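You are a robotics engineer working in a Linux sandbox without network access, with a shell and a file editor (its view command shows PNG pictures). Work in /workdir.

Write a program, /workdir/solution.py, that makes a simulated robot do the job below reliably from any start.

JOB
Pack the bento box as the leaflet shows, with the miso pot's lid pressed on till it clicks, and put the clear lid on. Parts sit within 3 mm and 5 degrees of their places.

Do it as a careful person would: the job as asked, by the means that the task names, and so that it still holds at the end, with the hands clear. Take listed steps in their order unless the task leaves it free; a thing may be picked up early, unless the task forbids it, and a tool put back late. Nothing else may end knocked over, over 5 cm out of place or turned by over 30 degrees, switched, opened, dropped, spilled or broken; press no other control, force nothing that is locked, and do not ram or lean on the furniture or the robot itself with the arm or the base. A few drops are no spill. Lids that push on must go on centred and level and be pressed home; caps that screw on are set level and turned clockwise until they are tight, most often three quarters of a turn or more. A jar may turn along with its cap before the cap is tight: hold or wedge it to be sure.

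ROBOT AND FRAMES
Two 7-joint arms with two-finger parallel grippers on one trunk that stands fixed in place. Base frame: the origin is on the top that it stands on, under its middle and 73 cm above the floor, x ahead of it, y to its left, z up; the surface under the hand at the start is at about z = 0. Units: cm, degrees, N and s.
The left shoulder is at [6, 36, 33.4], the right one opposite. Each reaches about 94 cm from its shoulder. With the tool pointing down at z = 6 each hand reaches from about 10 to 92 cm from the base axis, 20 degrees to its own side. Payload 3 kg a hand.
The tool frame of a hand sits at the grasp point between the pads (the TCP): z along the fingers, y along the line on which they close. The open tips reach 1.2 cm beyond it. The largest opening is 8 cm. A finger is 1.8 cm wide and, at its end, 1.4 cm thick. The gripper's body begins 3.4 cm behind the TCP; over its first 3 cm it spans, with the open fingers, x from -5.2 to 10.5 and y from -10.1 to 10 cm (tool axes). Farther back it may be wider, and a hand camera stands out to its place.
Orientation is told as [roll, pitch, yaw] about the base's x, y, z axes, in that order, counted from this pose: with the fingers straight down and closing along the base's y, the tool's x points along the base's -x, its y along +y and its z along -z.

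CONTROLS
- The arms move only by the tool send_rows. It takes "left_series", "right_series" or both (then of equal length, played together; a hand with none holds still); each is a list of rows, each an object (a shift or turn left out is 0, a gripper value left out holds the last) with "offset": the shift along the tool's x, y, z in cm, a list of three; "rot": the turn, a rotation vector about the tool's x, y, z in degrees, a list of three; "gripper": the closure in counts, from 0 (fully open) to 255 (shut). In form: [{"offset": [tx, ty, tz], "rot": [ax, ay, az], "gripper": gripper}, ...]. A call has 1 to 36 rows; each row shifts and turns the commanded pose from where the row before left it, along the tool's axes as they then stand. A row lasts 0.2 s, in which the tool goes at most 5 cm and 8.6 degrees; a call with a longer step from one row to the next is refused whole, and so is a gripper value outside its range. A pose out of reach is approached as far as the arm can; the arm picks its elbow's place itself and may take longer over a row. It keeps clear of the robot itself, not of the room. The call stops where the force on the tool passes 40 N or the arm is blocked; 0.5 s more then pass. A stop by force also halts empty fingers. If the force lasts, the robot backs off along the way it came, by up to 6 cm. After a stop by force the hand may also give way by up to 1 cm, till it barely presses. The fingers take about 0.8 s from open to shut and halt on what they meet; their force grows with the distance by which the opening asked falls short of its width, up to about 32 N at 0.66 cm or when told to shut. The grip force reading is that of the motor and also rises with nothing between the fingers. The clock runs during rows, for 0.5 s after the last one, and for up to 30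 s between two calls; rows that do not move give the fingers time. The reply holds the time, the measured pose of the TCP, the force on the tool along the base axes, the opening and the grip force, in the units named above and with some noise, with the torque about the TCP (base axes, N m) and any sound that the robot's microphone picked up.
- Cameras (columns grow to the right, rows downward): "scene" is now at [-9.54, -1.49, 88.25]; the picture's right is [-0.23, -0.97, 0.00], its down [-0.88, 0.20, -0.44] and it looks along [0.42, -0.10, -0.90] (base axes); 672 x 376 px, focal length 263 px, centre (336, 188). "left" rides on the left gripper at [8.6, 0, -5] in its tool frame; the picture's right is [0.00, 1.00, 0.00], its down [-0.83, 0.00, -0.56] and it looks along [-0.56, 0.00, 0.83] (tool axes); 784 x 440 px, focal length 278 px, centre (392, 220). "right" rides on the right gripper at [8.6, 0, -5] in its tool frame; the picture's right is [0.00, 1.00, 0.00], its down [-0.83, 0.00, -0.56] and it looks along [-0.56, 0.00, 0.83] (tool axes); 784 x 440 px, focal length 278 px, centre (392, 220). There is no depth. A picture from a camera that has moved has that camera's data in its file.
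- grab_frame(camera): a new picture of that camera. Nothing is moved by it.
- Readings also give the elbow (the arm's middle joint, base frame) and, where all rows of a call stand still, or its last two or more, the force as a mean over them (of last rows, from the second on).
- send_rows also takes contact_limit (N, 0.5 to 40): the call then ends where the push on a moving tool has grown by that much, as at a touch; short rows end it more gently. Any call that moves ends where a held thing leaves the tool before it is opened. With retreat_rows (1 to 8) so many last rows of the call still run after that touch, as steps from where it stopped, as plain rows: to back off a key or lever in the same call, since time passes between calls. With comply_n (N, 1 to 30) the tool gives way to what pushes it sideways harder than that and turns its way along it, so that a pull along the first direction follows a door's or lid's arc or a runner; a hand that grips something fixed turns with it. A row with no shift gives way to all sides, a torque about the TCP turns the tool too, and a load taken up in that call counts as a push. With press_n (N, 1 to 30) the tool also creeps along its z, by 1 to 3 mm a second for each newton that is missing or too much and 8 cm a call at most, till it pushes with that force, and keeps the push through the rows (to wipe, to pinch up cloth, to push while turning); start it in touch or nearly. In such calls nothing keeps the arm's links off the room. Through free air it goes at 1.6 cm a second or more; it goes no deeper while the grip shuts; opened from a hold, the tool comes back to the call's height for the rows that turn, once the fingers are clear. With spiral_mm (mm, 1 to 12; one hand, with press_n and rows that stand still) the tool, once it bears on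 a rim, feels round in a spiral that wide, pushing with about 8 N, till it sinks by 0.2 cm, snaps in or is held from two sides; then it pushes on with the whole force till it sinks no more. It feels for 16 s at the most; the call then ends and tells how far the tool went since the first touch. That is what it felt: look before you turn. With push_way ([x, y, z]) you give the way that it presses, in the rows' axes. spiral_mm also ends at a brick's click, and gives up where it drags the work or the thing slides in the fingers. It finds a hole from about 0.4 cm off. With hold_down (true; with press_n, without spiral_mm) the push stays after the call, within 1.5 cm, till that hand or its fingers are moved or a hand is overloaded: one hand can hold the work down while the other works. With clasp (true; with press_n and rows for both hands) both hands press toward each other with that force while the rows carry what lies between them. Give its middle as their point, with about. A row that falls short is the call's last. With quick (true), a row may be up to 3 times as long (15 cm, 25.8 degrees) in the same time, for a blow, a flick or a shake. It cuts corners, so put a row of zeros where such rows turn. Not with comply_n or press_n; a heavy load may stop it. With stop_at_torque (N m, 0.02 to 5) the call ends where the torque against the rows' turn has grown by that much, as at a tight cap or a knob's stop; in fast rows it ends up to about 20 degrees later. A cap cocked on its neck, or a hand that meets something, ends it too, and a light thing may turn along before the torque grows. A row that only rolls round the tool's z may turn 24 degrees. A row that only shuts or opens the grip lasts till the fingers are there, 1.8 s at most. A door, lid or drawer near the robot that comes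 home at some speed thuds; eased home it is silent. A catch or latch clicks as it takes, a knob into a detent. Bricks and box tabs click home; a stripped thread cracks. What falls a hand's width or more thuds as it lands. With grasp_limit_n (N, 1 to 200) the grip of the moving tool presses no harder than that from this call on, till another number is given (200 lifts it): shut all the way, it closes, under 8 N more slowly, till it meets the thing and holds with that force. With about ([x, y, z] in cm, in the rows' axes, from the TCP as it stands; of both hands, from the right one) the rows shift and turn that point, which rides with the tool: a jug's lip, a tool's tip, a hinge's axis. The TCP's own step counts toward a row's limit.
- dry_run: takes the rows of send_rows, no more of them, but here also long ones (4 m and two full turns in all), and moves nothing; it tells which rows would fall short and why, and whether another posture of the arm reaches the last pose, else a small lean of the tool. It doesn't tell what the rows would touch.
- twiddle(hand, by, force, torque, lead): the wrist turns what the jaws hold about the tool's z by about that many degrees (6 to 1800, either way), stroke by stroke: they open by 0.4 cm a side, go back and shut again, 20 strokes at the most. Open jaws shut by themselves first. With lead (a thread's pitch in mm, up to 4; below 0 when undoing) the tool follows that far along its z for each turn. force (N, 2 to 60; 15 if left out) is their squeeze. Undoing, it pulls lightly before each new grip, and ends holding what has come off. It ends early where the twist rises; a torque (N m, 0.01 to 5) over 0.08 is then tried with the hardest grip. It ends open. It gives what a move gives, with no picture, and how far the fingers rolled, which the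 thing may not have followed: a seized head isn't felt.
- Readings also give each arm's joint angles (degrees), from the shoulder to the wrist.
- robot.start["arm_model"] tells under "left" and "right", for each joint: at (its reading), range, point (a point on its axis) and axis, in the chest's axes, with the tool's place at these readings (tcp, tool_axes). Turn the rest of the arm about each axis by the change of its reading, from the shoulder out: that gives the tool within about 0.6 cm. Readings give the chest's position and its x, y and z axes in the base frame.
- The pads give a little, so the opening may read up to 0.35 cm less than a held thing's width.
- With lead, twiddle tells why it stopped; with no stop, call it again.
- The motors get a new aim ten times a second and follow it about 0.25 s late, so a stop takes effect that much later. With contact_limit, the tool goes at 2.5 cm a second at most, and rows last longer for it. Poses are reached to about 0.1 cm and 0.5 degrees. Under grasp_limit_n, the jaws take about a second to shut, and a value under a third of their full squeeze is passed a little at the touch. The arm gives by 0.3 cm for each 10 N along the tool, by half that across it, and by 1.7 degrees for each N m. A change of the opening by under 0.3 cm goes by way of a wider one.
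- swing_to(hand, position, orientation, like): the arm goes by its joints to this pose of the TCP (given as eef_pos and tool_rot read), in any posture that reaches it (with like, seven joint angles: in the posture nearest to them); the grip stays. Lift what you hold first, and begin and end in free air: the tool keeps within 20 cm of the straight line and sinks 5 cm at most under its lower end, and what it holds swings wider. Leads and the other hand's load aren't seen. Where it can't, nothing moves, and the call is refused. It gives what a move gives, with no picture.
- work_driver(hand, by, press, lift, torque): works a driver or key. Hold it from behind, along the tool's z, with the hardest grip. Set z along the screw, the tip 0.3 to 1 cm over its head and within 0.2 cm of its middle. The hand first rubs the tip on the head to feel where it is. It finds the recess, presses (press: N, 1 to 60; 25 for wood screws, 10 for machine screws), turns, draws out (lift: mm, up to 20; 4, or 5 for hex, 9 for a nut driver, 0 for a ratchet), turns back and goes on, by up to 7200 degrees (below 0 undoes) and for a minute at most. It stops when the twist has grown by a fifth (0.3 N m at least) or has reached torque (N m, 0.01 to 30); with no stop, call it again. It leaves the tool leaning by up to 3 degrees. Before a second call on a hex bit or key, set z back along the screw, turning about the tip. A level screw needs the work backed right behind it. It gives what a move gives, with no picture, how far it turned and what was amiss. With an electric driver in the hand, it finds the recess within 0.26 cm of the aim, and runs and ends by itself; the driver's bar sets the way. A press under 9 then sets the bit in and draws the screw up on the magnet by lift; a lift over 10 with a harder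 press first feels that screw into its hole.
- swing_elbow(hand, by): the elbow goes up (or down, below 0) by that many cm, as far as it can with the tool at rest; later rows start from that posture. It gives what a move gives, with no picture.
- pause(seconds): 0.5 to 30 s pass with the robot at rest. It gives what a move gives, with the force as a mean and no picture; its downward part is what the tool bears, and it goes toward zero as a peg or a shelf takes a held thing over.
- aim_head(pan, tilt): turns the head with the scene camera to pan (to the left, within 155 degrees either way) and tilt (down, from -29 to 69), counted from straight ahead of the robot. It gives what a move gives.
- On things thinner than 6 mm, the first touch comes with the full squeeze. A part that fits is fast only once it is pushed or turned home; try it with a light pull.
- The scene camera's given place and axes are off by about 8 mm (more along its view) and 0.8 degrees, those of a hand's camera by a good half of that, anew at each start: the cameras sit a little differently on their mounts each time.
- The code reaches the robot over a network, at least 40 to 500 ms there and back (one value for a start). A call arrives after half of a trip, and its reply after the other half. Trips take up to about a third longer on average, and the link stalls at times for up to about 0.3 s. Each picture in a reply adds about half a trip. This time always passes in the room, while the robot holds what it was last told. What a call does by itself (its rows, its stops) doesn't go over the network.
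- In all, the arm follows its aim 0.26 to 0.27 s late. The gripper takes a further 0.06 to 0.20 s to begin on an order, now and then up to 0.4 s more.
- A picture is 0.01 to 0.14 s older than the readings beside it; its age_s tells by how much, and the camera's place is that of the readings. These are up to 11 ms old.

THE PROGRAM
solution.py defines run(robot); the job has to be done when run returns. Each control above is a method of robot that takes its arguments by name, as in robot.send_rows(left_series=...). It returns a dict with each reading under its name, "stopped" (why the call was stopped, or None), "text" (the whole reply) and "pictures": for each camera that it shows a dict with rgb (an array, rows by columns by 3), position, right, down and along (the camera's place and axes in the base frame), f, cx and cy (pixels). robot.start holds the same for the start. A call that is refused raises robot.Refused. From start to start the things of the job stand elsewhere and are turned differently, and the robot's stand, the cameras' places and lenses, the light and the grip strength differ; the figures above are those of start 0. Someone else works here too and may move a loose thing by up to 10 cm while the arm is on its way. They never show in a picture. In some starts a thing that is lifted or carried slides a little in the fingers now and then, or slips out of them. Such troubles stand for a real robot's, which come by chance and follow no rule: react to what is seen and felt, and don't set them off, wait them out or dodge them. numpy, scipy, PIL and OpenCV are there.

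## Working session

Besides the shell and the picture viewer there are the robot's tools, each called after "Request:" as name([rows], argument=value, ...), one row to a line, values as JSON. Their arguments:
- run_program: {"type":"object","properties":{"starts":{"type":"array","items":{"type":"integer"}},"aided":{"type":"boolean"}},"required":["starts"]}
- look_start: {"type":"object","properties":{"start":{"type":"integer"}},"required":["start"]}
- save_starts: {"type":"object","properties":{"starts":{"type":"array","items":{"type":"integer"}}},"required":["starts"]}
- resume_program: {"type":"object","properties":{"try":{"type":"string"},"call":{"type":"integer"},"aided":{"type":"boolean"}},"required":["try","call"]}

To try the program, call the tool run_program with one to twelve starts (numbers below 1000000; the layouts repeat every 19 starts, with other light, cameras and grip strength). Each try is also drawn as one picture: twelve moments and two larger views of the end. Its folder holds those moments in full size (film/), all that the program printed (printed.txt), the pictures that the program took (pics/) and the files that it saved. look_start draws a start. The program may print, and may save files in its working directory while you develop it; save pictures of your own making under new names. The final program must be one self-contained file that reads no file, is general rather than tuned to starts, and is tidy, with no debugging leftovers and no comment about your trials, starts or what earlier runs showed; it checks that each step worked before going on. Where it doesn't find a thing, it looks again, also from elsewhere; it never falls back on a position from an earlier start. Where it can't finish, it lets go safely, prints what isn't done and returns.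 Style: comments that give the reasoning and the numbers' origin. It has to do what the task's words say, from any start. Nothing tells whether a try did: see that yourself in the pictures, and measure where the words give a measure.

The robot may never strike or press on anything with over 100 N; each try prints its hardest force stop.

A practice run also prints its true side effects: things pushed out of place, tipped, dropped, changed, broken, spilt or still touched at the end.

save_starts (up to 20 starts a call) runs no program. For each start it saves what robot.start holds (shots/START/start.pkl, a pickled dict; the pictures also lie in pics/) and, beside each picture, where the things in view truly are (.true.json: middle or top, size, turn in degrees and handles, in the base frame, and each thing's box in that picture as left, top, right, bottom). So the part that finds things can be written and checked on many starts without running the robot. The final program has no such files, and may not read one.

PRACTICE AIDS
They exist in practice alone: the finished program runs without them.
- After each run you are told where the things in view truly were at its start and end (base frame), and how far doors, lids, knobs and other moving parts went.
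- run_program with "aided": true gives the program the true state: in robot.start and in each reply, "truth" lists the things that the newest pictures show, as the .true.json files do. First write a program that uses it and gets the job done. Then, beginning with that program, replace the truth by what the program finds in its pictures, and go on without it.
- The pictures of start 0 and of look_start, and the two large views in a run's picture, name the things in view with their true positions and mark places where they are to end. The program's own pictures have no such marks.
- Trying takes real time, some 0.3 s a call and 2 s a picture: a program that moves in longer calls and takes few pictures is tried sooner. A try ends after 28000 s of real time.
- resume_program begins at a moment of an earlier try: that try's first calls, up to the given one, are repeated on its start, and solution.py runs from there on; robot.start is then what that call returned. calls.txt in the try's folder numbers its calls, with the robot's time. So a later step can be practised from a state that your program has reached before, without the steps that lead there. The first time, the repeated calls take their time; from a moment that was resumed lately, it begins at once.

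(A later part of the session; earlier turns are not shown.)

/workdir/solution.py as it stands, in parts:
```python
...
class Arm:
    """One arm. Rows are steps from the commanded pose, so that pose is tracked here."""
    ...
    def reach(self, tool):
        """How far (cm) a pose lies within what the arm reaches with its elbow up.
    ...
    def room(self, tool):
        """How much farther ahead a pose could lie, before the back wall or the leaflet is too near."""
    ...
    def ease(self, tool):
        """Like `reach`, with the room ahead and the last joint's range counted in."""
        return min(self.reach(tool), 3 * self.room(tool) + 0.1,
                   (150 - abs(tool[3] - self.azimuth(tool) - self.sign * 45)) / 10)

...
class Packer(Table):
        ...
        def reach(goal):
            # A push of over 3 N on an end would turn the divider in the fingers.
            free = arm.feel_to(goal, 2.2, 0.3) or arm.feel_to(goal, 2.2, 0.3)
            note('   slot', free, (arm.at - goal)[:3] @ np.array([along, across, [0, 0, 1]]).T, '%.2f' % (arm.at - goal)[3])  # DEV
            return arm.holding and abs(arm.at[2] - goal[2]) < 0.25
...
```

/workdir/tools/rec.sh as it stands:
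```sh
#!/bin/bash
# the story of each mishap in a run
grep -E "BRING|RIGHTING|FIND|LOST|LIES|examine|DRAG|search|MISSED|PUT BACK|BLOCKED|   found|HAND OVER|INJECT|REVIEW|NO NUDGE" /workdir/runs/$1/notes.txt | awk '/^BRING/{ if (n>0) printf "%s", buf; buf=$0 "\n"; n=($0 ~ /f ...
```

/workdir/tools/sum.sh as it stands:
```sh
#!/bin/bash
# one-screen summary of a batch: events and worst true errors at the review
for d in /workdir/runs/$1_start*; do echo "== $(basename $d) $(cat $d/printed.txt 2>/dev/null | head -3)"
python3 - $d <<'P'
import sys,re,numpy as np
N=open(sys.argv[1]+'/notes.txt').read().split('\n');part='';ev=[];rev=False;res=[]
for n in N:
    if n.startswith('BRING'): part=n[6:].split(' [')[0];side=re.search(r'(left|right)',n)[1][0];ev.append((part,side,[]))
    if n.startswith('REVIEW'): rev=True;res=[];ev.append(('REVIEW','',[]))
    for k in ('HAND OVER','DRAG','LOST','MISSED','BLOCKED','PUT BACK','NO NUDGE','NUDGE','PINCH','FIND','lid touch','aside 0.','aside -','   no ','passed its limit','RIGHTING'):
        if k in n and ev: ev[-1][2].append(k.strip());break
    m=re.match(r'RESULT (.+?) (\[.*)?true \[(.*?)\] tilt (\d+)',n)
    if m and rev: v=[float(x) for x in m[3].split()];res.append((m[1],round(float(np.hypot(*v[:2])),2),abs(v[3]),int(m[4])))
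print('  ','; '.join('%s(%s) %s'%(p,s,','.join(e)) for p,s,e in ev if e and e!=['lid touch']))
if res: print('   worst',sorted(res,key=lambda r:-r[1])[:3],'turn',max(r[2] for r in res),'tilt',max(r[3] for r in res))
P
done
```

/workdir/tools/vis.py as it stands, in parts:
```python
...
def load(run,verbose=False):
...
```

Request:
run_program(starts=[21,25,29,32,33,34,35,36], aided=true)

```text
start 21: the program ran to its end; ended at 504 s after 330 calls; force stops 0; side effects: none; picture: runs/041_start21/film.png
truly, at the start (base frame, cm): bento box middle [31.4, -4.9, 2.4], turned -87.0 degrees; long divider middle [46.1, -37.3, 2.9], turned -102.0 degrees; short divider middle [42.6, -36.6, 2.9], turned -102.0 degrees; rice roll middle [31.3, 28.4, 2.3], turned -88.0 degrees; rice roll middle [31.5, 21.9, 2.3], turned -88.0 degrees; rice roll middle [31.7, 15.4, 2.3], turned -88.0 degrees; omelette slice middle [23.3, 21.7, 2.0], turned -88.0 degrees; omelette slice middle [23.5, 15.2, 2.0], turned -88.0 degrees; sushi roll middle [16.0, 21.4, 2.1], turned -88.0 degrees; sushi roll middle [16.2, 14.9, 2.1], turned -88.0 degrees; cherry tomato middle [15.8, 28.1, 2.1], turned -88.0 degrees; meatball middle [23.1, 28.4, 2.2], turned -88.0 degrees; green side cup middle [48.5, 7.6, 1.0], turned -66.0 degrees; orange side cup middle [49.9, -2.5, 1.0], turned -88.0 degrees; miso pot middle [45.9, -8.7, 1.3], turned -104.0 degrees; bento lid middle [27.7, -34.2, 1.7], turned -90.0 degrees
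truly, at the end (base frame, cm): bento box middle [31.4, -4.7, 2.4], turned -87.0 degrees; long divider middle [31.4, -4.7, 2.4], turned -87.0 degrees; short divider middle [45.8, -23.3, 0.2], turned -132.0 degrees; rice roll middle [31.3, 28.4, 2.3], turned -88.0 degrees; rice roll middle [31.5, 21.9, 2.3], turned -88.0 degrees; rice roll middle [31.7, 15.4, 2.3], turned -88.0 degrees; omelette slice middle [23.3, 21.7, 2.0], turned -88.0 degrees; omelette slice middle [23.5, 15.2, 2.0], turned -88.0 degrees; sushi roll middle [16.0, 21.4, 2.1], turned -88.0 degrees; sushi roll middle [16.2, 14.9, 2.1], turned -88.0 degrees; cherry tomato middle [15.8, 28.1, 2.1], turned -88.0 degrees; meatball middle [23.1, 28.4, 2.2], turned -88.0 degrees; green side cup middle [48.5, 7.6, 1.0], turned -66.0 degrees; orange side cup middle [49.9, -2.5, 1.0], turned -88.0 degrees; miso pot middle [45.9, -8.7, 1.3], turned -104.0 degrees; bento lid middle [27.7, -34.2, 1.7], turned -90.0 degrees
Stopped: the short divider could not be packed

start 25: the program ran to its end; ended at 1406 s after 993 calls; force stops 0; side effects: none; picture: runs/041_start25/film.png
truly, at the start (base frame, cm): bento box middle [30.4, -2.0, 2.4], turned -86.0 degrees; long divider middle [54.0, -33.3, 2.9], turned -121.0 degrees; short divider middle [50.9, -31.5, 2.9], turned -121.0 degrees; rice roll middle [38.4, 34.1, 2.3], turned -76.0 degrees; rice roll middle [40.0, 27.8, 2.3], turned -76.0 degrees; rice roll middle [41.6, 21.5, 2.3], turned -76.0 degrees; omelette slice middle [32.1, 25.8, 2.0], turned -76.0 degrees; omelette slice middle [33.7, 19.5, 2.0], turned -76.0 degrees; sushi roll middle [25.0, 24.0, 2.1], turned -76.0 degrees; sushi roll middle [26.6, 17.7, 2.1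], turned -76.0 degrees; cherry tomato middle [23.3, 30.4, 2.1], turned -76.0 degrees; meatball middle [30.4, 32.3, 2.2], turned -76.0 degrees; green side cup middle [45.3, 8.2, 1.0], turned -96.0 degrees; orange side cup middle [46.7, -2.8, 1.0], turned -92.0 degrees; miso pot middle [46.9, -8.8, 1.3], turned -77.0 degrees; bento lid middle [27.1, -31.8, 1.7], turned -111.0 degrees
truly, at the end (base frame, cm): bento box middle [29.7, -2.5, 2.4], turned -86.0 degrees; long divider middle [29.7, -2.4, 2.4], turned -86.0 degrees; short divider middle [29.7, -2.5, 2.4], turned -176.0 degrees; rice roll middle [34.0, 0.2, 2.0], turned -85.0 degrees; rice roll middle [33.7, 3.8, 2.0], turned -86.0 degrees; rice roll middle [33.4, 7.5, 2.0], turned -86.0 degrees; omelette slice middle [24.7, 5.5, 1.7], turned -86.0 degrees; omelette slice middle [24.9, 0.9, 1.7], turned -86.0 degrees; sushi roll middle [25.7, -8.8, 1.8], turned -86.0 degrees; sushi roll middle [25.4, -5.1, 1.8], turned -85.0 degrees; cherry tomato middle [34.4, -5.3, 2.2], turned -118.0 degrees; meatball middle [34.8, -11.0, 2.2], turned -58.0 degrees; green side cup middle [34.4, -5.4, 1.5], turned -32.0 degrees; orange side cup middle [34.8, -10.9, 1.5], turned -23.0 degrees; miso pot middle [25.9, -12.3, 1.8], turned -1.0 degrees; bento lid middle [29.8, -2.5, 5.5], turned -86.0 degrees

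start 29: the program ran to its end; ended at 1530 s after 934 calls; force stops 0; side effects: none; picture: runs/041_start29/film.png
truly, at the start (base frame, cm): bento box middle [29.0, 5.7, 2.4], turned -82.0 degrees; long divider middle [45.5, -22.6, 2.9], turned -84.0 degrees; short divider middle [42.0, -23.0, 2.9], turned -84.0 degrees; rice roll middle [35.6, 42.3, 2.3], turned -84.0 degrees; rice roll middle [36.2, 35.8, 2.3], turned -84.0 degrees; rice roll middle [36.9, 29.3, 2.3], turned -84.0 degrees; omelette slice middle [28.1, 34.9, 2.0], turned -84.0 degrees; omelette slice middle [28.8, 28.5, 2.0], turned -84.0 degrees; sushi roll middle [20.8, 34.2, 2.1], turned -84.0 degrees; sushi roll middle [21.5, 27.7, 2.1], turned -84.0 degrees; meatball middle [27.4, 41.6, 2.2], turned -84.0 degrees; green side cup middle [46.4, 19.3, 1.0], turned -107.0 degrees; orange side cup middle [46.2, 10.1, 1.0], turned -85.0 degrees; miso pot middle [44.3, 2.8, 1.3], turned -92.0 degrees; bento lid middle [23.2, -26.7, 1.7], turned -96.0 degrees; pot lid middle [46.8, -3.1, 0.6], turned 120.0 degrees
truly, at the end (base frame, cm): bento box middle [27.5, 6.6, 2.4], turned -87.0 degrees; long divider middle [27.4, 6.6, 2.4], turned -87.0 degrees; short divider middle [27.4, 6.5, 2.4], turned -177.0 degrees; rice roll middle [31.7, 8.5, 2.0], turned -87.0 degrees; rice roll middle [31.5, 16.7, 2.0], turned -86.0 degrees; rice roll middle [29.8, 13.5, 2.0], turned -92.0 degrees; omelette slice middle [22.9, 10.0, 1.7], turned -87.0 degrees; omelette slice middle [22.7, 14.7, 1.7], turned -87.0 degrees; sushi roll middle [34.2, 13.5, 2.0], turned -3.0 degrees; sushi roll middle [23.1, 4.0, 1.8], turned -87.0 degrees; cherry tomato middle [32.1, 3.5, 2.2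], turned -126.0 degrees; meatball middle [32.2, -1.9, 2.1], turned 160.0 degrees; green side cup middle [32.1, 3.6, 1.5], turned -148.0 degrees; orange side cup middle [32.2, -1.9, 1.5], turned -83.0 degrees; miso pot middle [44.3, 2.8, 1.3], turned -92.0 degrees; bento lid middle [23.2, -26.7, 1.7], turned -96.0 degrees
Stopped: the sushi roll could not be packed

start 32: the program ran to its end; ended at 457 s after 184 calls; force stops 0; side effects: none; picture: runs/041_start32/film.png
truly, at the start (base frame, cm): bento box middle [25.7, -4.0, 2.4], turned -82.0 degrees; long divider middle [49.1, -33.5, 2.9], turned -90.0 degrees; short divider middle [45.5, -33.5, 2.9], turned -90.0 degrees; rice roll middle [34.1, 32.0, 2.3], turned -99.0 degrees; rice roll middle [33.1, 25.5, 2.3], turned -99.0 degrees; rice roll middle [32.0, 19.1, 2.3], turned -99.0 degrees; omelette slice middle [25.0, 26.8, 2.0], turned -99.0 degrees; omelette slice middle [23.9, 20.4, 2.0], turned -99.0 degrees; sushi roll middle [17.8, 28.0, 2.1], turned -99.0 degrees; sushi roll middle [16.7, 21.5, 2.1], turned -99.0 degrees; cherry tomato middle [18.8, 34.6, 2.1], turned -99.0 degrees; meatball middle [26.0, 33.4, 2.2], turned -99.0 degrees; green side cup middle [46.0, 11.9, 1.0], turned -84.0 degrees; orange side cup middle [48.6, -0.6, 1.0], turned -90.0 degrees; miso pot middle [41.9, -7.7, 1.3], turned -74.0 degrees; bento lid middle [27.1, -35.5, 1.7], turned -120.0 degrees
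truly, at the end (base frame, cm): bento box middle [25.7, -4.0, 2.4], turned -82.0 degrees; long divider middle [51.8, -33.5, 2.9], turned -89.0 degrees; short divider middle [48.2, -33.6, 2.9], turned -89.0 degrees; rice roll middle [34.1, 32.0, 2.3], turned -99.0 degrees; rice roll middle [33.1, 25.5, 2.3], turned -99.0 degrees; rice roll middle [32.0, 19.1, 2.3], turned -99.0 degrees; omelette slice middle [25.0, 26.8, 2.0], turned -99.0 degrees; omelette slice middle [23.9, 20.4, 2.0], turned -99.0 degrees; sushi roll middle [17.8, 28.0, 2.1], turned -99.0 degrees; sushi roll middle [16.7, 21.5, 2.1], turned -99.0 degrees; cherry tomato middle [18.8, 34.6, 2.1], turned -99.0 degrees; meatball middle [26.0, 33.4, 2.2], turned -99.0 degrees; green side cup middle [46.0, 11.9, 1.0], turned -84.0 degrees; orange side cup middle [46.8, -1.8, 1.0], turned -50.0 degrees; miso pot middle [41.9, -7.7, 1.3], turned -74.0 degrees; bento lid middle [27.1, -35.5, 1.7], turned -120.0 degrees
Stopped: the long divider could not be packed

start 33: the program ran to its end; ended at 1276 s after 926 calls; force stops 0; side effects: none; picture: runs/041_start33/film.png
truly, at the start (base frame, cm): bento box middle [25.6, -3.5, 2.4], turned -83.0 degrees; long divider middle [48.9, -34.9, 2.9], turned -91.0 degrees; short divider middle [45.3, -34.9, 2.9], turned -91.0 degrees; rice roll middle [35.3, 32.6, 2.3], turned -95.0 degrees; rice roll middle [34.8, 26.1, 2.3], turned -95.0 degrees; rice roll middle [34.2, 19.6, 2.3], turned -95.0 degrees; omelette slice middle [26.6, 26.8, 2.0], turned -95.0 degrees; omelette slice middle [26.0, 20.3, 2.0], turned -95.0 degrees; sushi roll middle [19.3, 27.5, 2.1], turned -95.0 degrees; sushi roll middle [18.8, 21.0, 2.1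], turned -95.0 degrees; cherry tomato middle [19.9, 34.1, 2.1], turned -95.0 degrees; meatball middle [27.2, 33.5, 2.2], turned -95.0 degrees; green side cup middle [47.2, 7.0, 1.0], turned -108.0 degrees; orange side cup middle [45.4, -3.5, 1.0], turned -57.0 degrees; miso pot middle [40.6, -10.5, 1.3], turned -101.0 degrees; bento lid middle [26.8, -37.4, 1.7], turned -115.0 degrees
truly, at the end (base frame, cm): bento box middle [25.3, -4.0, 2.4], turned -81.0 degrees; long divider middle [25.2, -4.0, 2.4], turned -81.0 degrees; short divider middle [25.2, -4.0, 2.4], turned -171.0 degrees; rice roll middle [29.3, -0.8, 2.0], turned -81.0 degrees; rice roll middle [28.6, 2.7, 2.0], turned -80.0 degrees; rice roll middle [28.0, 6.2, 2.0], turned -80.0 degrees; omelette slice middle [20.3, -1.0, 1.7], turned -81.0 degrees; omelette slice middle [19.6, 3.5, 1.7], turned -81.0 degrees; sushi roll middle [21.6, -10.7, 1.8], turned -81.0 degrees; sushi roll middle [21.2, -7.0, 1.8], turned -80.0 degrees; cherry tomato middle [30.2, -6.5, 2.2], turned -129.0 degrees; meatball middle [31.0, -11.7, 2.3], turned -116.0 degrees; green side cup middle [30.2, -6.5, 1.5], turned -38.0 degrees; orange side cup middle [31.1, -11.8, 1.5], turned -93.0 degrees; miso pot middle [22.4, -14.2, 1.8], turned -104.0 degrees; bento lid middle [25.3, -4.0, 5.5], turned -81.0 degrees

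start 34: the program ran to its end; ended at 1716 s after 757 calls; force stops 0; side effects: none; picture: runs/041_start34/film.png
truly, at the start (base frame, cm): bento box middle [31.4, -0.4, 2.4], turned -92.0 degrees; long divider middle [49.6, -38.5, 2.9], turned -84.0 degrees; short divider middle [46.0, -38.8, 2.9], turned -84.0 degrees; rice roll middle [42.3, 32.0, 2.3], turned -89.0 degrees; rice roll middle [42.4, 25.5, 2.3], turned -89.0 degrees; rice roll middle [42.5, 19.0, 2.3], turned -89.0 degrees; omelette slice middle [34.2, 25.4, 2.0], turned -89.0 degrees; omelette slice middle [34.3, 18.9, 2.0], turned -89.0 degrees; sushi roll middle [26.9, 25.3, 2.1], turned -89.0 degrees; sushi roll middle [27.0, 18.8, 2.1], turned -89.0 degrees; cherry tomato middle [26.8, 32.0, 2.1], turned -89.0 degrees; meatball middle [34.1, 32.1, 2.2], turned -89.0 degrees; green side cup middle [47.6, 7.7, 1.0], turned -76.0 degrees; orange side cup middle [47.3, -2.2, 1.0], turned -61.0 degrees; miso pot middle [48.0, -10.7, 1.3], turned -86.0 degrees; bento lid middle [30.0, -37.1, 1.7], turned -88.0 degrees
truly, at the end (base frame, cm): bento box middle [31.6, 0.1, 2.4], turned -92.0 degrees; long divider middle [31.5, 0.1, 2.4], turned 88.0 degrees; short divider middle [31.6, 0.1, 2.4], turned -2.0 degrees; rice roll middle [36.1, 2.4, 2.0], turned -92.0 degrees; rice roll middle [36.5, 5.6, 2.0], turned -91.0 degrees; rice roll middle [37.4, 10.0, 2.0], turned -96.0 degrees; omelette slice middle [27.2, 3.9, 1.7], turned -92.0 degrees; omelette slice middle [27.4, 8.5, 1.7], turned -92.0 degrees; sushi roll middle [26.9, 25.3, 2.1], turned -89.0 degrees; sushi roll middle [27.0, 18.8, 2.1], turned -89.0 degrees; cherry tomato middle [33.5, 8.2, 1.8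], turned 26.0 degrees; meatball middle [35.7, -8.6, 2.3], turned -92.0 degrees; green side cup middle [35.9, -3.3, 1.5], turned -7.0 degrees; orange side cup middle [35.8, -8.8, 1.5], turned -3.0 degrees; miso pot middle [48.0, -10.7, 1.3], turned -86.0 degrees; bento lid middle [30.0, -37.1, 1.7], turned -88.0 degrees
Stopped: the cherry tomato could not be packed

start 35: the program ran to its end; ended at 1478 s after 990 calls; force stops 0; side effects: none; picture: runs/041_start35/film.png
truly, at the start (base frame, cm): bento box middle [30.0, -3.3, 2.4], turned -85.0 degrees; long divider middle [49.6, -36.5, 2.9], turned -92.0 degrees; short divider middle [46.0, -36.4, 2.9], turned -92.0 degrees; rice roll middle [39.1, 27.8, 2.3], turned -125.0 degrees; rice roll middle [35.4, 22.5, 2.3], turned -125.0 degrees; rice roll middle [31.7, 17.2, 2.3], turned -125.0 degrees; omelette slice middle [28.6, 27.2, 2.0], turned -125.0 degrees; omelette slice middle [24.9, 21.8, 2.0], turned -125.0 degrees; sushi roll middle [22.6, 31.3, 2.1], turned -125.0 degrees; sushi roll middle [18.9, 26.0, 2.1], turned -125.0 degrees; cherry tomato middle [26.5, 36.8, 2.1], turned -125.0 degrees; meatball middle [32.5, 32.7, 2.2], turned -125.0 degrees; green side cup middle [46.5, 6.9, 1.0], turned -81.0 degrees; orange side cup middle [45.2, -0.7, 1.0], turned -91.0 degrees; miso pot middle [46.4, -10.3, 1.3], turned -82.0 degrees; bento lid middle [29.5, -31.9, 1.7], turned -98.0 degrees
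truly, at the end (base frame, cm): bento box middle [29.7, -3.8, 2.4], turned -84.0 degrees; long divider middle [29.7, -3.8, 2.4], turned -84.0 degrees; short divider middle [29.7, -3.8, 2.4], turned -174.0 degrees; rice roll middle [34.1, -1.0, 2.0], turned 63.0 degrees; rice roll middle [33.6, 2.6, 2.0], turned -84.0 degrees; rice roll middle [33.2, 6.1, 2.0], turned -85.0 degrees; omelette slice middle [24.9, -0.5, 1.7], turned -84.0 degrees; omelette slice middle [24.5, 4.0, 1.7], turned -85.0 degrees; sushi roll middle [25.8, -10.1, 1.8], turned -85.0 degrees; sushi roll middle [25.5, -6.7, 1.8], turned -85.0 degrees; cherry tomato middle [34.6, -6.6, 2.2], turned -163.0 degrees; meatball middle [35.0, -12.2, 2.3], turned -67.0 degrees; green side cup middle [34.5, -6.5, 1.5], turned 2.0 degrees; orange side cup middle [35.0, -11.9, 1.5], turned -28.0 degrees; miso pot middle [26.2, -13.8, 1.8], turned -151.0 degrees; bento lid middle [29.7, -3.8, 5.5], turned -84.0 degrees

start 36: the program ran to its end; ended at 2143 s after 1165 calls; force stops 0; side effects: none; picture: runs/041_start36/film.png
truly, at the start (base frame, cm): bento box middle [30.6, -14.2, 2.4], turned -92.0 degrees; long divider middle [52.1, -47.1, 2.9], turned -120.0 degrees; short divider middle [48.9, -45.3, 2.9], turned -120.0 degrees; rice roll middle [32.5, 20.5, 2.3], turned -103.0 degrees; rice roll middle [31.0, 14.1, 2.3], turned -103.0 degrees; rice roll middle [29.6, 7.8, 2.3], turned -103.0 degrees; omelette slice middle [23.0, 16.0, 2.0], turned -103.0 degrees; omelette slice middle [21.6, 9.6, 2.0], turned -103.0 degrees; sushi roll middle [15.9, 17.6, 2.1], turned -103.0 degrees; sushi roll middle [14.5, 11.3, 2.1], turned -103.0 degrees; cherry tomato middle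 [17.4, 24.1, 2.1], turned -103.0 degrees; meatball middle [24.5, 22.5, 2.2], turned -103.0 degrees; green side cup middle [45.2, -2.9, 1.0], turned -93.0 degrees; orange side cup middle [45.3, -10.8, 1.0], turned -103.0 degrees; miso pot middle [43.7, -19.8, 1.3], turned -66.0 degrees; bento lid middle [30.2, -44.9, 1.7], turned -90.0 degrees
truly, at the end (base frame, cm): bento box middle [31.5, -13.7, 2.4], turned -102.0 degrees; long divider middle [31.5, -13.8, 2.4], turned -102.0 degrees; short divider middle [31.6, -13.8, 2.4], turned -12.0 degrees; rice roll middle [38.1, -12.9, 2.0], turned -102.0 degrees; rice roll middle [39.1, -8.5, 2.2], turned -102.0 degrees; rice roll middle [39.8, -5.3, 2.0], turned -102.0 degrees; omelette slice middle [29.7, -10.0, 1.7], turned -100.0 degrees; omelette slice middle [30.4, -6.6, 1.7], turned -85.0 degrees; sushi roll middle [15.8, 17.8, 2.1], turned -102.0 degrees; sushi roll middle [28.7, -3.3, 2.0], turned -141.0 degrees; cherry tomato middle [37.5, -18.8, 2.2], turned -163.0 degrees; meatball middle [36.4, -23.7, 2.3], turned 54.0 degrees; green side cup middle [37.1, -18.5, 1.5], turned -50.0 degrees; orange side cup middle [35.9, -23.8, 1.5], turned -46.0 degrees; miso pot middle [43.7, -19.8, 1.3], turned -66.0 degrees; bento lid middle [30.2, -45.0, 1.7], turned -90.0 degrees
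Stopped: the sushi roll could not be packed
```

```bash
cd /workdir; tools/sum.sh 041 | cut -c1-600; for s in 21 32; do echo == $s; tools/rec.sh 041_start$s | head -24; done
```

```text
== 041_start21 Stopped: the short divider could not be packed
   short divider(r) LOST,FIND,DRAG,FIND; short divider(r) MISSED,FIND; short divider(r) MISSED,FIND; short divider(r) MISSED,FIND; short divider(r) MISSED,FIND; short divider(r) MISSED,FIND; short divider(r) MISSED,FIND; short divider(r) MISSED,FIND; short divider(r) MISSED,FIND; short divider(r) MISSED,FIND; short divider(r) MISSED,FIND
== 041_start25 
   short divider(r) aside 0.; rice roll(r) NUDGE; omelette slice(r) LOST,FIND; omelette slice(r) RIGHTING; omelette slice(r) LOST,FIND; meatball(r) NUDGE; sushi roll(r) NUDGE; sushi roll(r) NUDGE; miso pot(r) LOST,FIND; REVIEW() NUDGE,PINCH,PINCH,PINCH,PINCH,PINCH,PINCH,NUDGE; REVIEW() PINCH,PINCH,PINCH,NUDGE; bento lid(l) LOST,FIND; bento lid(l) RIGHTING,FIND
   worst [('cherry tomato', 0.18, 0.0, 0), ('orange side cup', 0.17, 0.0, 0), ('rice roll', 0.16, 0.03, 0)] turn 0.08 tilt 26
== 041_start29 Stopped: the sushi roll could not be packed
   rice roll(r) LOST,FIND; rice roll(r) RIGHTING,FIND; rice roll(r) RIGHTING; rice roll(r) RIGHTING; omelette slice(r) LOST,FIND; omelette slice(r) LOST,FIND; omelette slice(r) LOST,FIND; omelette slice(r) RIGHTING; meatball(r) RIGHTING,LOST,FIND; meatball(r) no,no,no,no,no,no,RIGHTING; cherry tomato(r) RIGHTING; sushi roll(r) RIGHTING; sushi roll(r) NUDGE; sushi roll(r) RIGHTING; sushi roll(r) LOST,FIND; sushi roll(r) RIGHTING,MISSED,FIND; sushi roll(r) RIGHTING,MISSED,FIND; sushi roll(r) RIGHTING,MISSED,FIND; sushi roll(r) RIGHTING,MISSED,FIND; sushi roll(r) RIGHTING,LOST,FIND; sushi roll(r)
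   worst [('green side cup', 0.13, 0.0, 0), ('green side cup', 0.13, 0.0, 0), ('orange side cup', 0.1, 0.0, 0)] turn 6.5 tilt 133
== 041_start32 Stopped: the long divider could not be packed
   long divider(r) DRAG,FIND; long divider(r) DRAG,FIND; long divider(r) DRAG,FIND; long divider(r) DRAG,FIND; long divider(r) DRAG,FIND; long divider(r) DRAG,FIND; long divider(r) DRAG,FIND; long divider(r) DRAG,FIND; long divider(r) DRAG,FIND; long divider(r) DRAG,FIND; long divider(r) DRAG,FIND; long divider(r) DRAG,FIND
== 041_start33 
   rice roll(r) LOST,FIND; omelette slice(r) LOST,FIND; omelette slice(r) RIGHTING,FIND; omelette slice(r) RIGHTING,FIND; omelette slice(r) RIGHTING,FIND; cherry tomato(r) RIGHTING; sushi roll(r) RIGHTING; sushi roll(l) LOST,FIND; REVIEW() NUDGE; sushi roll(l) RIGHTING,FIND; sushi roll(r) RIGHTING,FIND; sushi roll(r) RIGHTING,FIND; sushi roll(r) RIGHTING,FIND; sushi roll(r) RIGHTING,FIND; sushi roll(r) RIGHTING,FIND; sushi roll(r) RIGHTING; miso pot(l) LOST,FIND
   worst [('sushi roll', 0.16, 0.08, 0), ('omelette slice', 0.15, 0.01, 0), ('rice roll', 0.13, 1.04, 0)] turn 1.04 tilt 0
== 041_start34 Stopped: the cherry tomato could not be packed
   long divider(r) LOST,FIND,DRAG,FIND; long divider(r) HAND OVER; rice roll(r) LOST,FIND; rice roll(r) RIGHTING,FIND; omelette slice(r) LOST,FIND; cherry tomato(r) LOST,FIND; cherry tomato(r) RIGHTING,LOST,FIND; cherry tomato(r) RIGHTING,LOST,FIND; cherry tomato(r) DRAG,NO NUDGE,FIND; cherry tomato(r) DRAG,NO NUDGE,FIND; cherry tomato(r) DRAG,NO NUDGE,FIND; cherry tomato(r) DRAG,NO NUDGE,FIND; cherry tomato(r) DRAG,NO NUDGE,FIND; cherry tomato(r) DRAG,NO NUDGE,FIND; cherry tomato(r) DRAG,NO NUDGE,FIND; cherry tomato(r) DRAG,FIND; cherry tomato(r) DRAG,FIND
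   worst [('rice roll', 0.14, 0.14, 0), ('rice roll', 0.13, 0.1, 0), ('meatball', 0.13, 0.0, 10)] turn 0.88 tilt 10
== 041_start35 
   short divider(r) LOST,FIND; short divider(r) HAND OVER; rice roll(r) LOST,FIND; rice roll(r) RIGHTING; meatball(r) LOST,FIND; meatball(r) LOST,FIND; meatball(r) FIND; meatball(r) DRAG,FIND; meatball(r) DRAG,NO NUDGE,FIND; meatball(r) DRAG,NO NUDGE,FIND; meatball(r) DRAG,FIND; meatball(r) PINCH,PINCH,PINCH,NUDGE; REVIEW() NUDGE,NO NUDGE,NUDGE,NUDGE,NUDGE; sushi roll(r) RIGHTING; sushi roll(r) NUDGE; sushi roll(r) RIGHTING; REVIEW() NUDGE,NUDGE
   worst [('meatball', 0.23, 0.0, 57), ('green side cup', 0.15, 0.0, 0), ('orange side cup', 0.12, 0.0, 0)] turn 32.56 tilt 90
== 041_start36 Stopped: the sushi roll could not be packed
   short divider(r) LOST,FIND; short divider(r) HAND OVER; rice roll(r) LOST,FIND; rice roll(r) LOST,FIND; rice roll(r) LOST,FIND; omelette slice(r) LOST,FIND; omelette slice(r) DRAG,FIND; omelette slice(r) RIGHTING,FIND; omelette slice(r) RIGHTING,FIND; orange side cup(r) LOST,FIND; orange side cup(r) DRAG,FIND; orange side cup(r) DRAG,FIND; orange side cup(r) DRAG,FIND; orange side cup(r) DRAG,FIND; orange side cup(r) DRAG,FIND; orange side cup(r) RIGHTING,FIND; meatball(r) LOST,FIND; meatball(r) MISSED,FIND; meatball(r) MISSED,FIND; meatball(r) MISSED,FIND; meatball(r) MISSED,FIND; sushi ro
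   worst [('meatball', 0.18, 0.0, 114), ('cherry tomato', 0.14, 0.0, 0), ('omelette slice', 0.12, 0.04, 0)] turn 1.0 tilt 114
== 21
BRING short divider [ 42.58 -36.65 1. -101.57] right [ 42.58 -36.65 4.3 78.43 0. 0. ] 1.80 put [31.44 -4.71 3.8 2.55 0. 0. ]
 INJECT short divider [ 39.82 -22.56 9.76 46.9 -0.1 -0.1 ]
 LOST [ 37.23 -17.32 9.68 34.1 0.3 0. ] 1.36
 FIND short divider
 examine short divider 0.97 [ 44.83 -23.06 0.73] [-129.28 -0.08 -109.44] tilt 109 true [44.8, -23.1, 0.8] yaw -129 tilt 108
 examine short divider 0.96 [ 44.85 -23.06 0.66] [-129.28 -0.01 -109.21] tilt 109 true [44.8, -23.1, 0.8] yaw -129 tilt 108
 LIES [ 43.46 -21.93 1.28 -129.28 -0.01 -109.21] tilt 109
 DRAG short divider [ 44.85 -23.06 0.66] [ 1.88 -0.68] 45
 FIND short divider
 examine short divider 0.86 [ 45.84 -23.35 0.21] [-131.32 0. -85.27] tilt 85 true [45.9, -23.4, 0.2] yaw -131 tilt 90
 LIES [ 44.42 -22.1 0.05 -131.32 0. -85.27] tilt 85
BRING short divider [ 44.42 -22.1 0.05 -131.32 0. -85.27] right [ 41.16 -28.55 1.25 48.68 -0. -4.73] 4.40 put [ 41. -0.74 22.74 180. 0. -45. ] rescue
 MISSED [-0.14 0.23 1.86 -0.28 0.2 -0.17] 4.38
 FIND short divider
 examine short divider 0.86 [ 45.96 -23.35 0.14] [48.58 -0.05 90.16] tilt 90 true [45.9, -23.4, 0.2] yaw -131 tilt 90
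 LIES [ 44.53 -22.09 0.15 48.58 -0.05 90.16] tilt 90
BRING short divider [ 44.53 -22.09 0.15 48.58 -0.05 90.16] right [ 41.33 -28.6 1.19 48.58 -0.05 0.16] 5.40 put [ 41. -0.74 22.74 180. 0. -45. ] rescue
 MISSED [ 0.04 0.01 2.23 -0.28 -0.25 -0.16] 5.37
 FIND short divider
 examine short divider 0.87 [ 45.95 -23.38 0.17] [48.66 0.09 90.51] tilt 91 true [45.9, -23.4, 0.2] yaw -131 tilt 90
 LIES [ 44.52 -22.13 0.18 48.66 0.09 90.51] tilt 91
BRING short divider [ 44.52 -22.13 0.18 48.66 0.09 90.51] right [ 41.33 -28.64 1.23 48.66 0.09 0.51] 5.40 put [ 41. -0.74 22.74 180. 0. -45. ] rescue
 MISSED [ 0.14 -0.04 2.22 0.04 0.01 -0.21] 5.34
 FIND short divider
== 32
BRING long divider [ 48.92 -33.45 1. -90.23] right fetch
 DRAG long divider [ 48.92 -33.45 2.9 ] [2. 0.] 90
 FIND long divider
 found [ 49.76 -33.51 1. -89.83] 0.89893436 err [-0.04 -0.01 0. 0.17]
BRING long divider [ 49.76 -33.51 1. -89.83] right fetch
 DRAG long divider [ 49.76 -33.51 2.9 ] [2. 0.] 90
 FIND long divider
 found [ 50.38 -33.4 1. -89.79] 0.89506733 err [-0.02 0. 0. 0.21]
BRING long divider [ 50.38 -33.4 1. -89.79] right fetch
 DRAG long divider [ 50.38 -33.4 2.9 ] [2. 0.] 90
 FIND long divider
 found [ 50.99 -33.33 1. -89.67] 0.8816552 err [-0.01 -0.03 0. 0.33]
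BRING long divider [ 50.99 -33.33 1. -89.67] right fetch
 DRAG long divider [ 50.99 -33.33 2.9 ] [2. 0.] 90
 FIND long divider
 found [ 51.64 -33.32 1. -89.48] 0.9176933 err [-0.06 -0.12 0. -0.48]
BRING long divider [ 51.64 -33.32 1. -89.48] right fetch
 DRAG long divider [ 51.64 -33.32 2.9 ] [ 1.88 -0.68] 90
 FIND long divider
 found [ 51.75 -33.28 1. -89.36] 0.86580056 err [-0.05 0.02 0. -0.36]
BRING long divider [ 51.75 -33.28 1. -89.36] right fetch
 DRAG long divider [ 51.75 -33.28 2.9 ] [ 1.88 -0.68] 90
 FIND long divider
 found [ 51.78 -33.39 1. -89.43] 0.8809309 err [-0.02 0.01 0. -0.43]
```

```bash
cd /workdir && grep -E "leaflet|found (long|short)" runs/041_start32/notes.txt; for d in runs/03[3-9]_start{13,32} runs/02*_start13; do echo $d; grep -E "leaflet|BRING long" $d/notes.txt 2>/dev/null| head -3 | cut -c1-200; done; cat > /tmp/t.py <<'E'
import runpy,numpy as np,pickle,os
os.chdir('/tmp')
M=runpy.run_path('/workdir/solution.py');globals().update(M)
class R: start=pickle.load(open([p for p in __import__('glob').glob('/workdir/shots/*/start.pkl')][0],'rb'))
a=Arm(R,'right')
import re
l=[x for x in open('/workdir/runs/041_start32/notes.txt') if x.startswith('leaflet')][-1]
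a.leaflet=np.array([float(v) for v in re.search(r'\[(.*?)\]',l)[1].split()])
for yaw in (90,-90,270):
  for z in (4.3,9.5):
    t=np.array([48.92,-33.45,z,yaw,0,0.]);print(yaw,z,a.reach(t),a.room(t),a.ease(t))
E
python3 /tmp/t.py
```

```text
   [pic 7 call 19 t 33 find_leaflet]
leaflet [ 53.45 -13.17   0.   -90.57] 0.93 1.0672369
found long divider [ 48.92 -33.45   1.   -90.23] 0.88721234 err [-0.18  0.05  0.   -0.23]
found short divider [ 45.33 -33.42   1.   -90.21] 0.8708617 err [-0.17  0.08  0.   -0.21]
runs/03[3-9]_start13
runs/035_start32
BRING long divider [ 49.1  -33.29   1.   -90.18] right [ 49.1  -33.29   4.3   89.82   0.     0.  ] 1.80 put [25.65 -3.93  3.8  97.69  0.    0.  ] True 16.70
runs/023_start13
runs/024_start13
BRING long divider [ 49.14 -33.39   1.   -90.  ] right [ 49.14 -33.39   4.3   90.     0.     0.  ] 1.80 put [25.72 -4.03  3.8  97.62  0.    0.  ] True 20.30
runs/026_start13
90 4.3 13.912282656163395 -2.1017139484497607 -6.205141845349282
90 9.5 13.045084799102558 0.89868605155024 2.7960581546507197
-90 4.3 13.912282656163395 -2.1017139484497607 -6.205141845349282
-90 9.5 13.045084799102558 0.89868605155024 1.1599890717553023
270 4.3 13.912282656163395 -2.1017139484497607 -7.1599890717553025
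270 9.5 13.045084799102558 0.89868605155024 -7.1599890717553025
```

View /workdir/runs/041_start32/film.png

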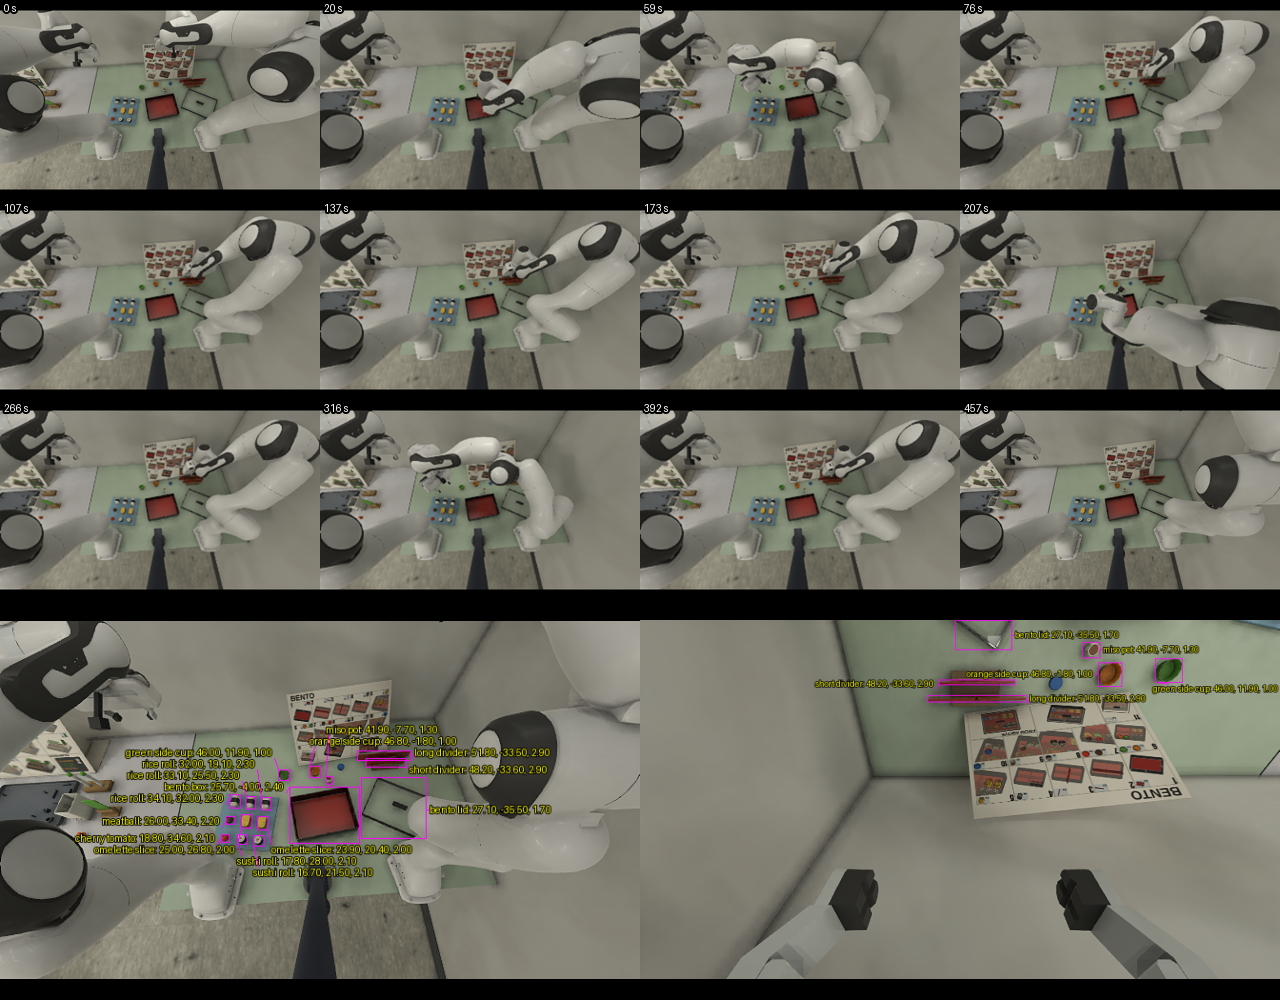

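```bash
cd /workdir && grep -A8 "BRING long" runs/035_start32/notes.txt | head -12 | cut -c1-200; grep -E "take|sight|lift" runs/035_start32/trace.txt | head -9 | cut -c1-260; for d in runs/04[01]_*; do echo -n "$d "; grep -hE "^leaflet" $d/notes.txt | tail -1 | tr '\n' ' '; grep -h "found long" $d/notes.txt | cut -c1-55; done; grep -il leaflet shots/*/pics/*.true.json | head -3
```

```text
BRING long divider [ 49.1  -33.29   1.   -90.18] right [ 49.1  -33.29   4.3   89.82   0.     0.  ] 1.80 put [25.65 -3.93  3.8  97.69  0.    0.  ] True 16.70
   [pic 10 call 26 t 61 see_divider]
   ends long divider err [-0.   -0.02  0.    0.11]
   ends short divider err [ 0.02 -0.03  0.    0.12]
   [pic 11 call 28 t 67 sight]
   hover [0.14 0.01 0.   0.02] 0.94
   shut [-0.04  0.08  0.05 -0.11  0.3  -0.2 ] 0.35
   [pic 12 call 35 t 84 carry]
   box still? [-0.04 -0.11  0.   -0.03] 0.85 err [-0.05  0.07  0.   -0.31]
27 t67 send_ r take/sight/travel n15 at [ 49.1 -33.6   9.   90.1   0.2  -0.2] e [-0.03 -0.07  0.07 -0.01  0.2  -0.2 ] o1.78 F [-0.2 -0.2  0.6] J [  0  10   3 150  -2  19 -85] 
29 t70 send_ r bring/take/feel_to n5 at [ 49.1 -33.5   6.5  90.1  -0.2   0.1] e [-0.01 -0.05  0.09 -0.03  0.   -0.1 ] o1.78 F [-0.1 -0.1  0.2] J [  3  15   1 150   0  16 -87] 
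30 t71 send_ r bring/take/feel_to n5 at [ 49.1 -33.6   5.6  90.1  -0.2   0.1] e [ 0.   -0.08  1.39 -0.04 -0.2   0.  ] o1.78 F [ 0.6 -0.3 -0.1] J [  2  16   1 149   0  15 -87] stopped in row 4 (right hand): the force on the tool changed by as much as was asked;
31 t73 send_ r bring/take/feel_to n3 at [ 49.  -33.4   4.3  90.    0.3  -0.2] e [-0.1   0.09  0.   -0.11  0.3  -0.2 ] o1.78 F [ 0.9 -0.5  0.5] J [  4  19   0 149  -1  12 -86] 
32 t74 send_ r bring/take/shut n1 at [ 49.1 -33.4   4.4  90.    0.3  -0.2] e [-0.04  0.08  0.05 -0.11  0.3  -0.2 ] o0.35 F [0.  0.8 0.5] J [  4  19   0 149  -1  12 -86] 
33 t77 send_ r bring/carry/lift n11 at [ 49.1 -33.5   9.5  90.    0.3  -0.1] e [ 0.02  0.04  0.04 -0.11  0.3  -0.1 ] o0.35 F [ 0.   0.4 -1.5] J [  3   9   0 150  -1  20 -86] 
55 t122 send_ r take/sight/travel n15 at [ 45.4 -33.5   8.8  90.2   0.2   0.1] e [-0.07  0.02 -0.08  0.07  0.2   0.1 ] o1.80 F [ 0.3 -1.1  0.3] J [  0   6   3 157  -2  17 -85] 
57 t125 send_ r bring/take/feel_to n5 at [ 45.3 -33.6   6.5  90.    0.2   0.1] e [-0.17 -0.08 -0.11 -0.07  0.4   0.2 ] o1.80 F [-0.5 -0.1 -0.3] J [  1  11   2 156  -3  13 -84] 
58 t126 send_ r bring/take/trim n1 at [ 45.4 -33.5   6.5  90.   -0.3   0.1] e [-0.12 -0.04 -0.11 -0.16  0.03  0.27] o1.80 F [0.6 0.3 0.1] J [  0  11   3 156  -1  13 -86] 
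runs/040_start100 leaflet [ 50.78   3.35   0.   -86.39] 0.87 1.0915778 found long divider [ 48.26 -38.39   1.   -80.7 ] 0.8140
runs/040_start20 leaflet [ 52.82  -1.68   0.   -91.84] 1.00 1.0800436 found long divider [ 48.79 -35.53   1.   -86.84] 0.7589
runs/040_start21 leaflet [ 54.3   -7.73   0.   -90.6 ] 0.97 1.0569392 found long divider [  46.12  -37.35    1.   -101.63] 0.
runs/040_start22 leaflet [ 51.7    0.98   0.   -91.93] 0.97 1.0570716 found long divider [ 47.58 -39.11   1.   -93.01] 0.8696
runs/040_start23 leaflet [ 54.66 -10.09   0.   -91.22] 0.90 1.0437315 found long divider [ 50.03 -36.41   1.   -84.57] 0.7232
runs/040_start25 leaflet [ 51.95   4.22   0.   -89.83] 0.96 1.071107 found long divider [  54.03  -33.2     1.   -120.62] 0.
runs/040_start26 leaflet [ 55.39  -4.32   0.   -90.55] 1.00 1.0999037 found long divider [ 42.73 -35.72   1.   -59.72] 0.9028
runs/040_start27 leaflet [ 53.98  -3.79   0.   -91.5 ] 1.00 1.1091865 found long divider [ 50.13 -37.25   1.   -86.74] 0.7541
runs/040_start28 leaflet [ 54.6   -0.17   0.   -91.61] 1.00 1.1145087 found long divider [ 47.88 -37.83   1.   -63.78] 0.8875
runs/040_start29 leaflet [ 54.2   10.49   0.   -90.27] 1.00 1.1073053 found long divider [ 45.46 -22.66   1.   -84.63] 0.8610
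runs/040_start30 leaflet [ 55.05  -5.05   0.   -90.76] 1.00 1.1189494 found long divider [ 48.33 -36.3    1.   -96.61] 0.7857
runs/040_start31 leaflet [ 53.32   4.28   0.   -85.16] 0.89 1.0901409 found long divider [ 49.95 -37.08   1.   -87.32] 0.7047
runs/041_start21 leaflet [ 54.3   -7.72   0.   -90.59] 0.98 1.0626352 found long divider [  46.12  -37.38    1.   -101.59] 0.
runs/041_start25 leaflet [ 51.97   4.24   0.   -89.84] 0.92 1.0609075 found long divider [  54.03  -33.28    1.   -120.69] 0.
runs/041_start29 leaflet [ 54.26  10.48   0.   -90.22] 1.00 1.107693 found long divider [ 45.55 -22.75   1.   -84.53] 0.8582
runs/041_start32 leaflet [ 53.45 -13.17   0.   -90.57] 0.93 1.0672369 found long divider [ 48.92 -33.45   1.   -90.23] 0.8872
runs/041_start33 leaflet [ 52.6   -3.91   0.   -92.57] 1.00 1.0850971 found long divider [ 48.8  -34.88   1.   -90.91] 0.7597
runs/041_start34 leaflet [ 54.12  -7.18   0.   -88.68] 0.96 1.065559 found long divider [ 49.57 -38.57   1.   -84.58] 0.8580
runs/041_start35 leaflet [ 51.02  -0.37   0.   -88.89] 0.99 1.0604416 found long divider [ 49.65 -36.49   1.   -91.44] 0.7247
runs/041_start36 leaflet [ 51.87  -5.01   0.   -85.58] 0.88 1.0786134 found long divider [  52.12  -47.02    1.   -119.56] 0.
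```

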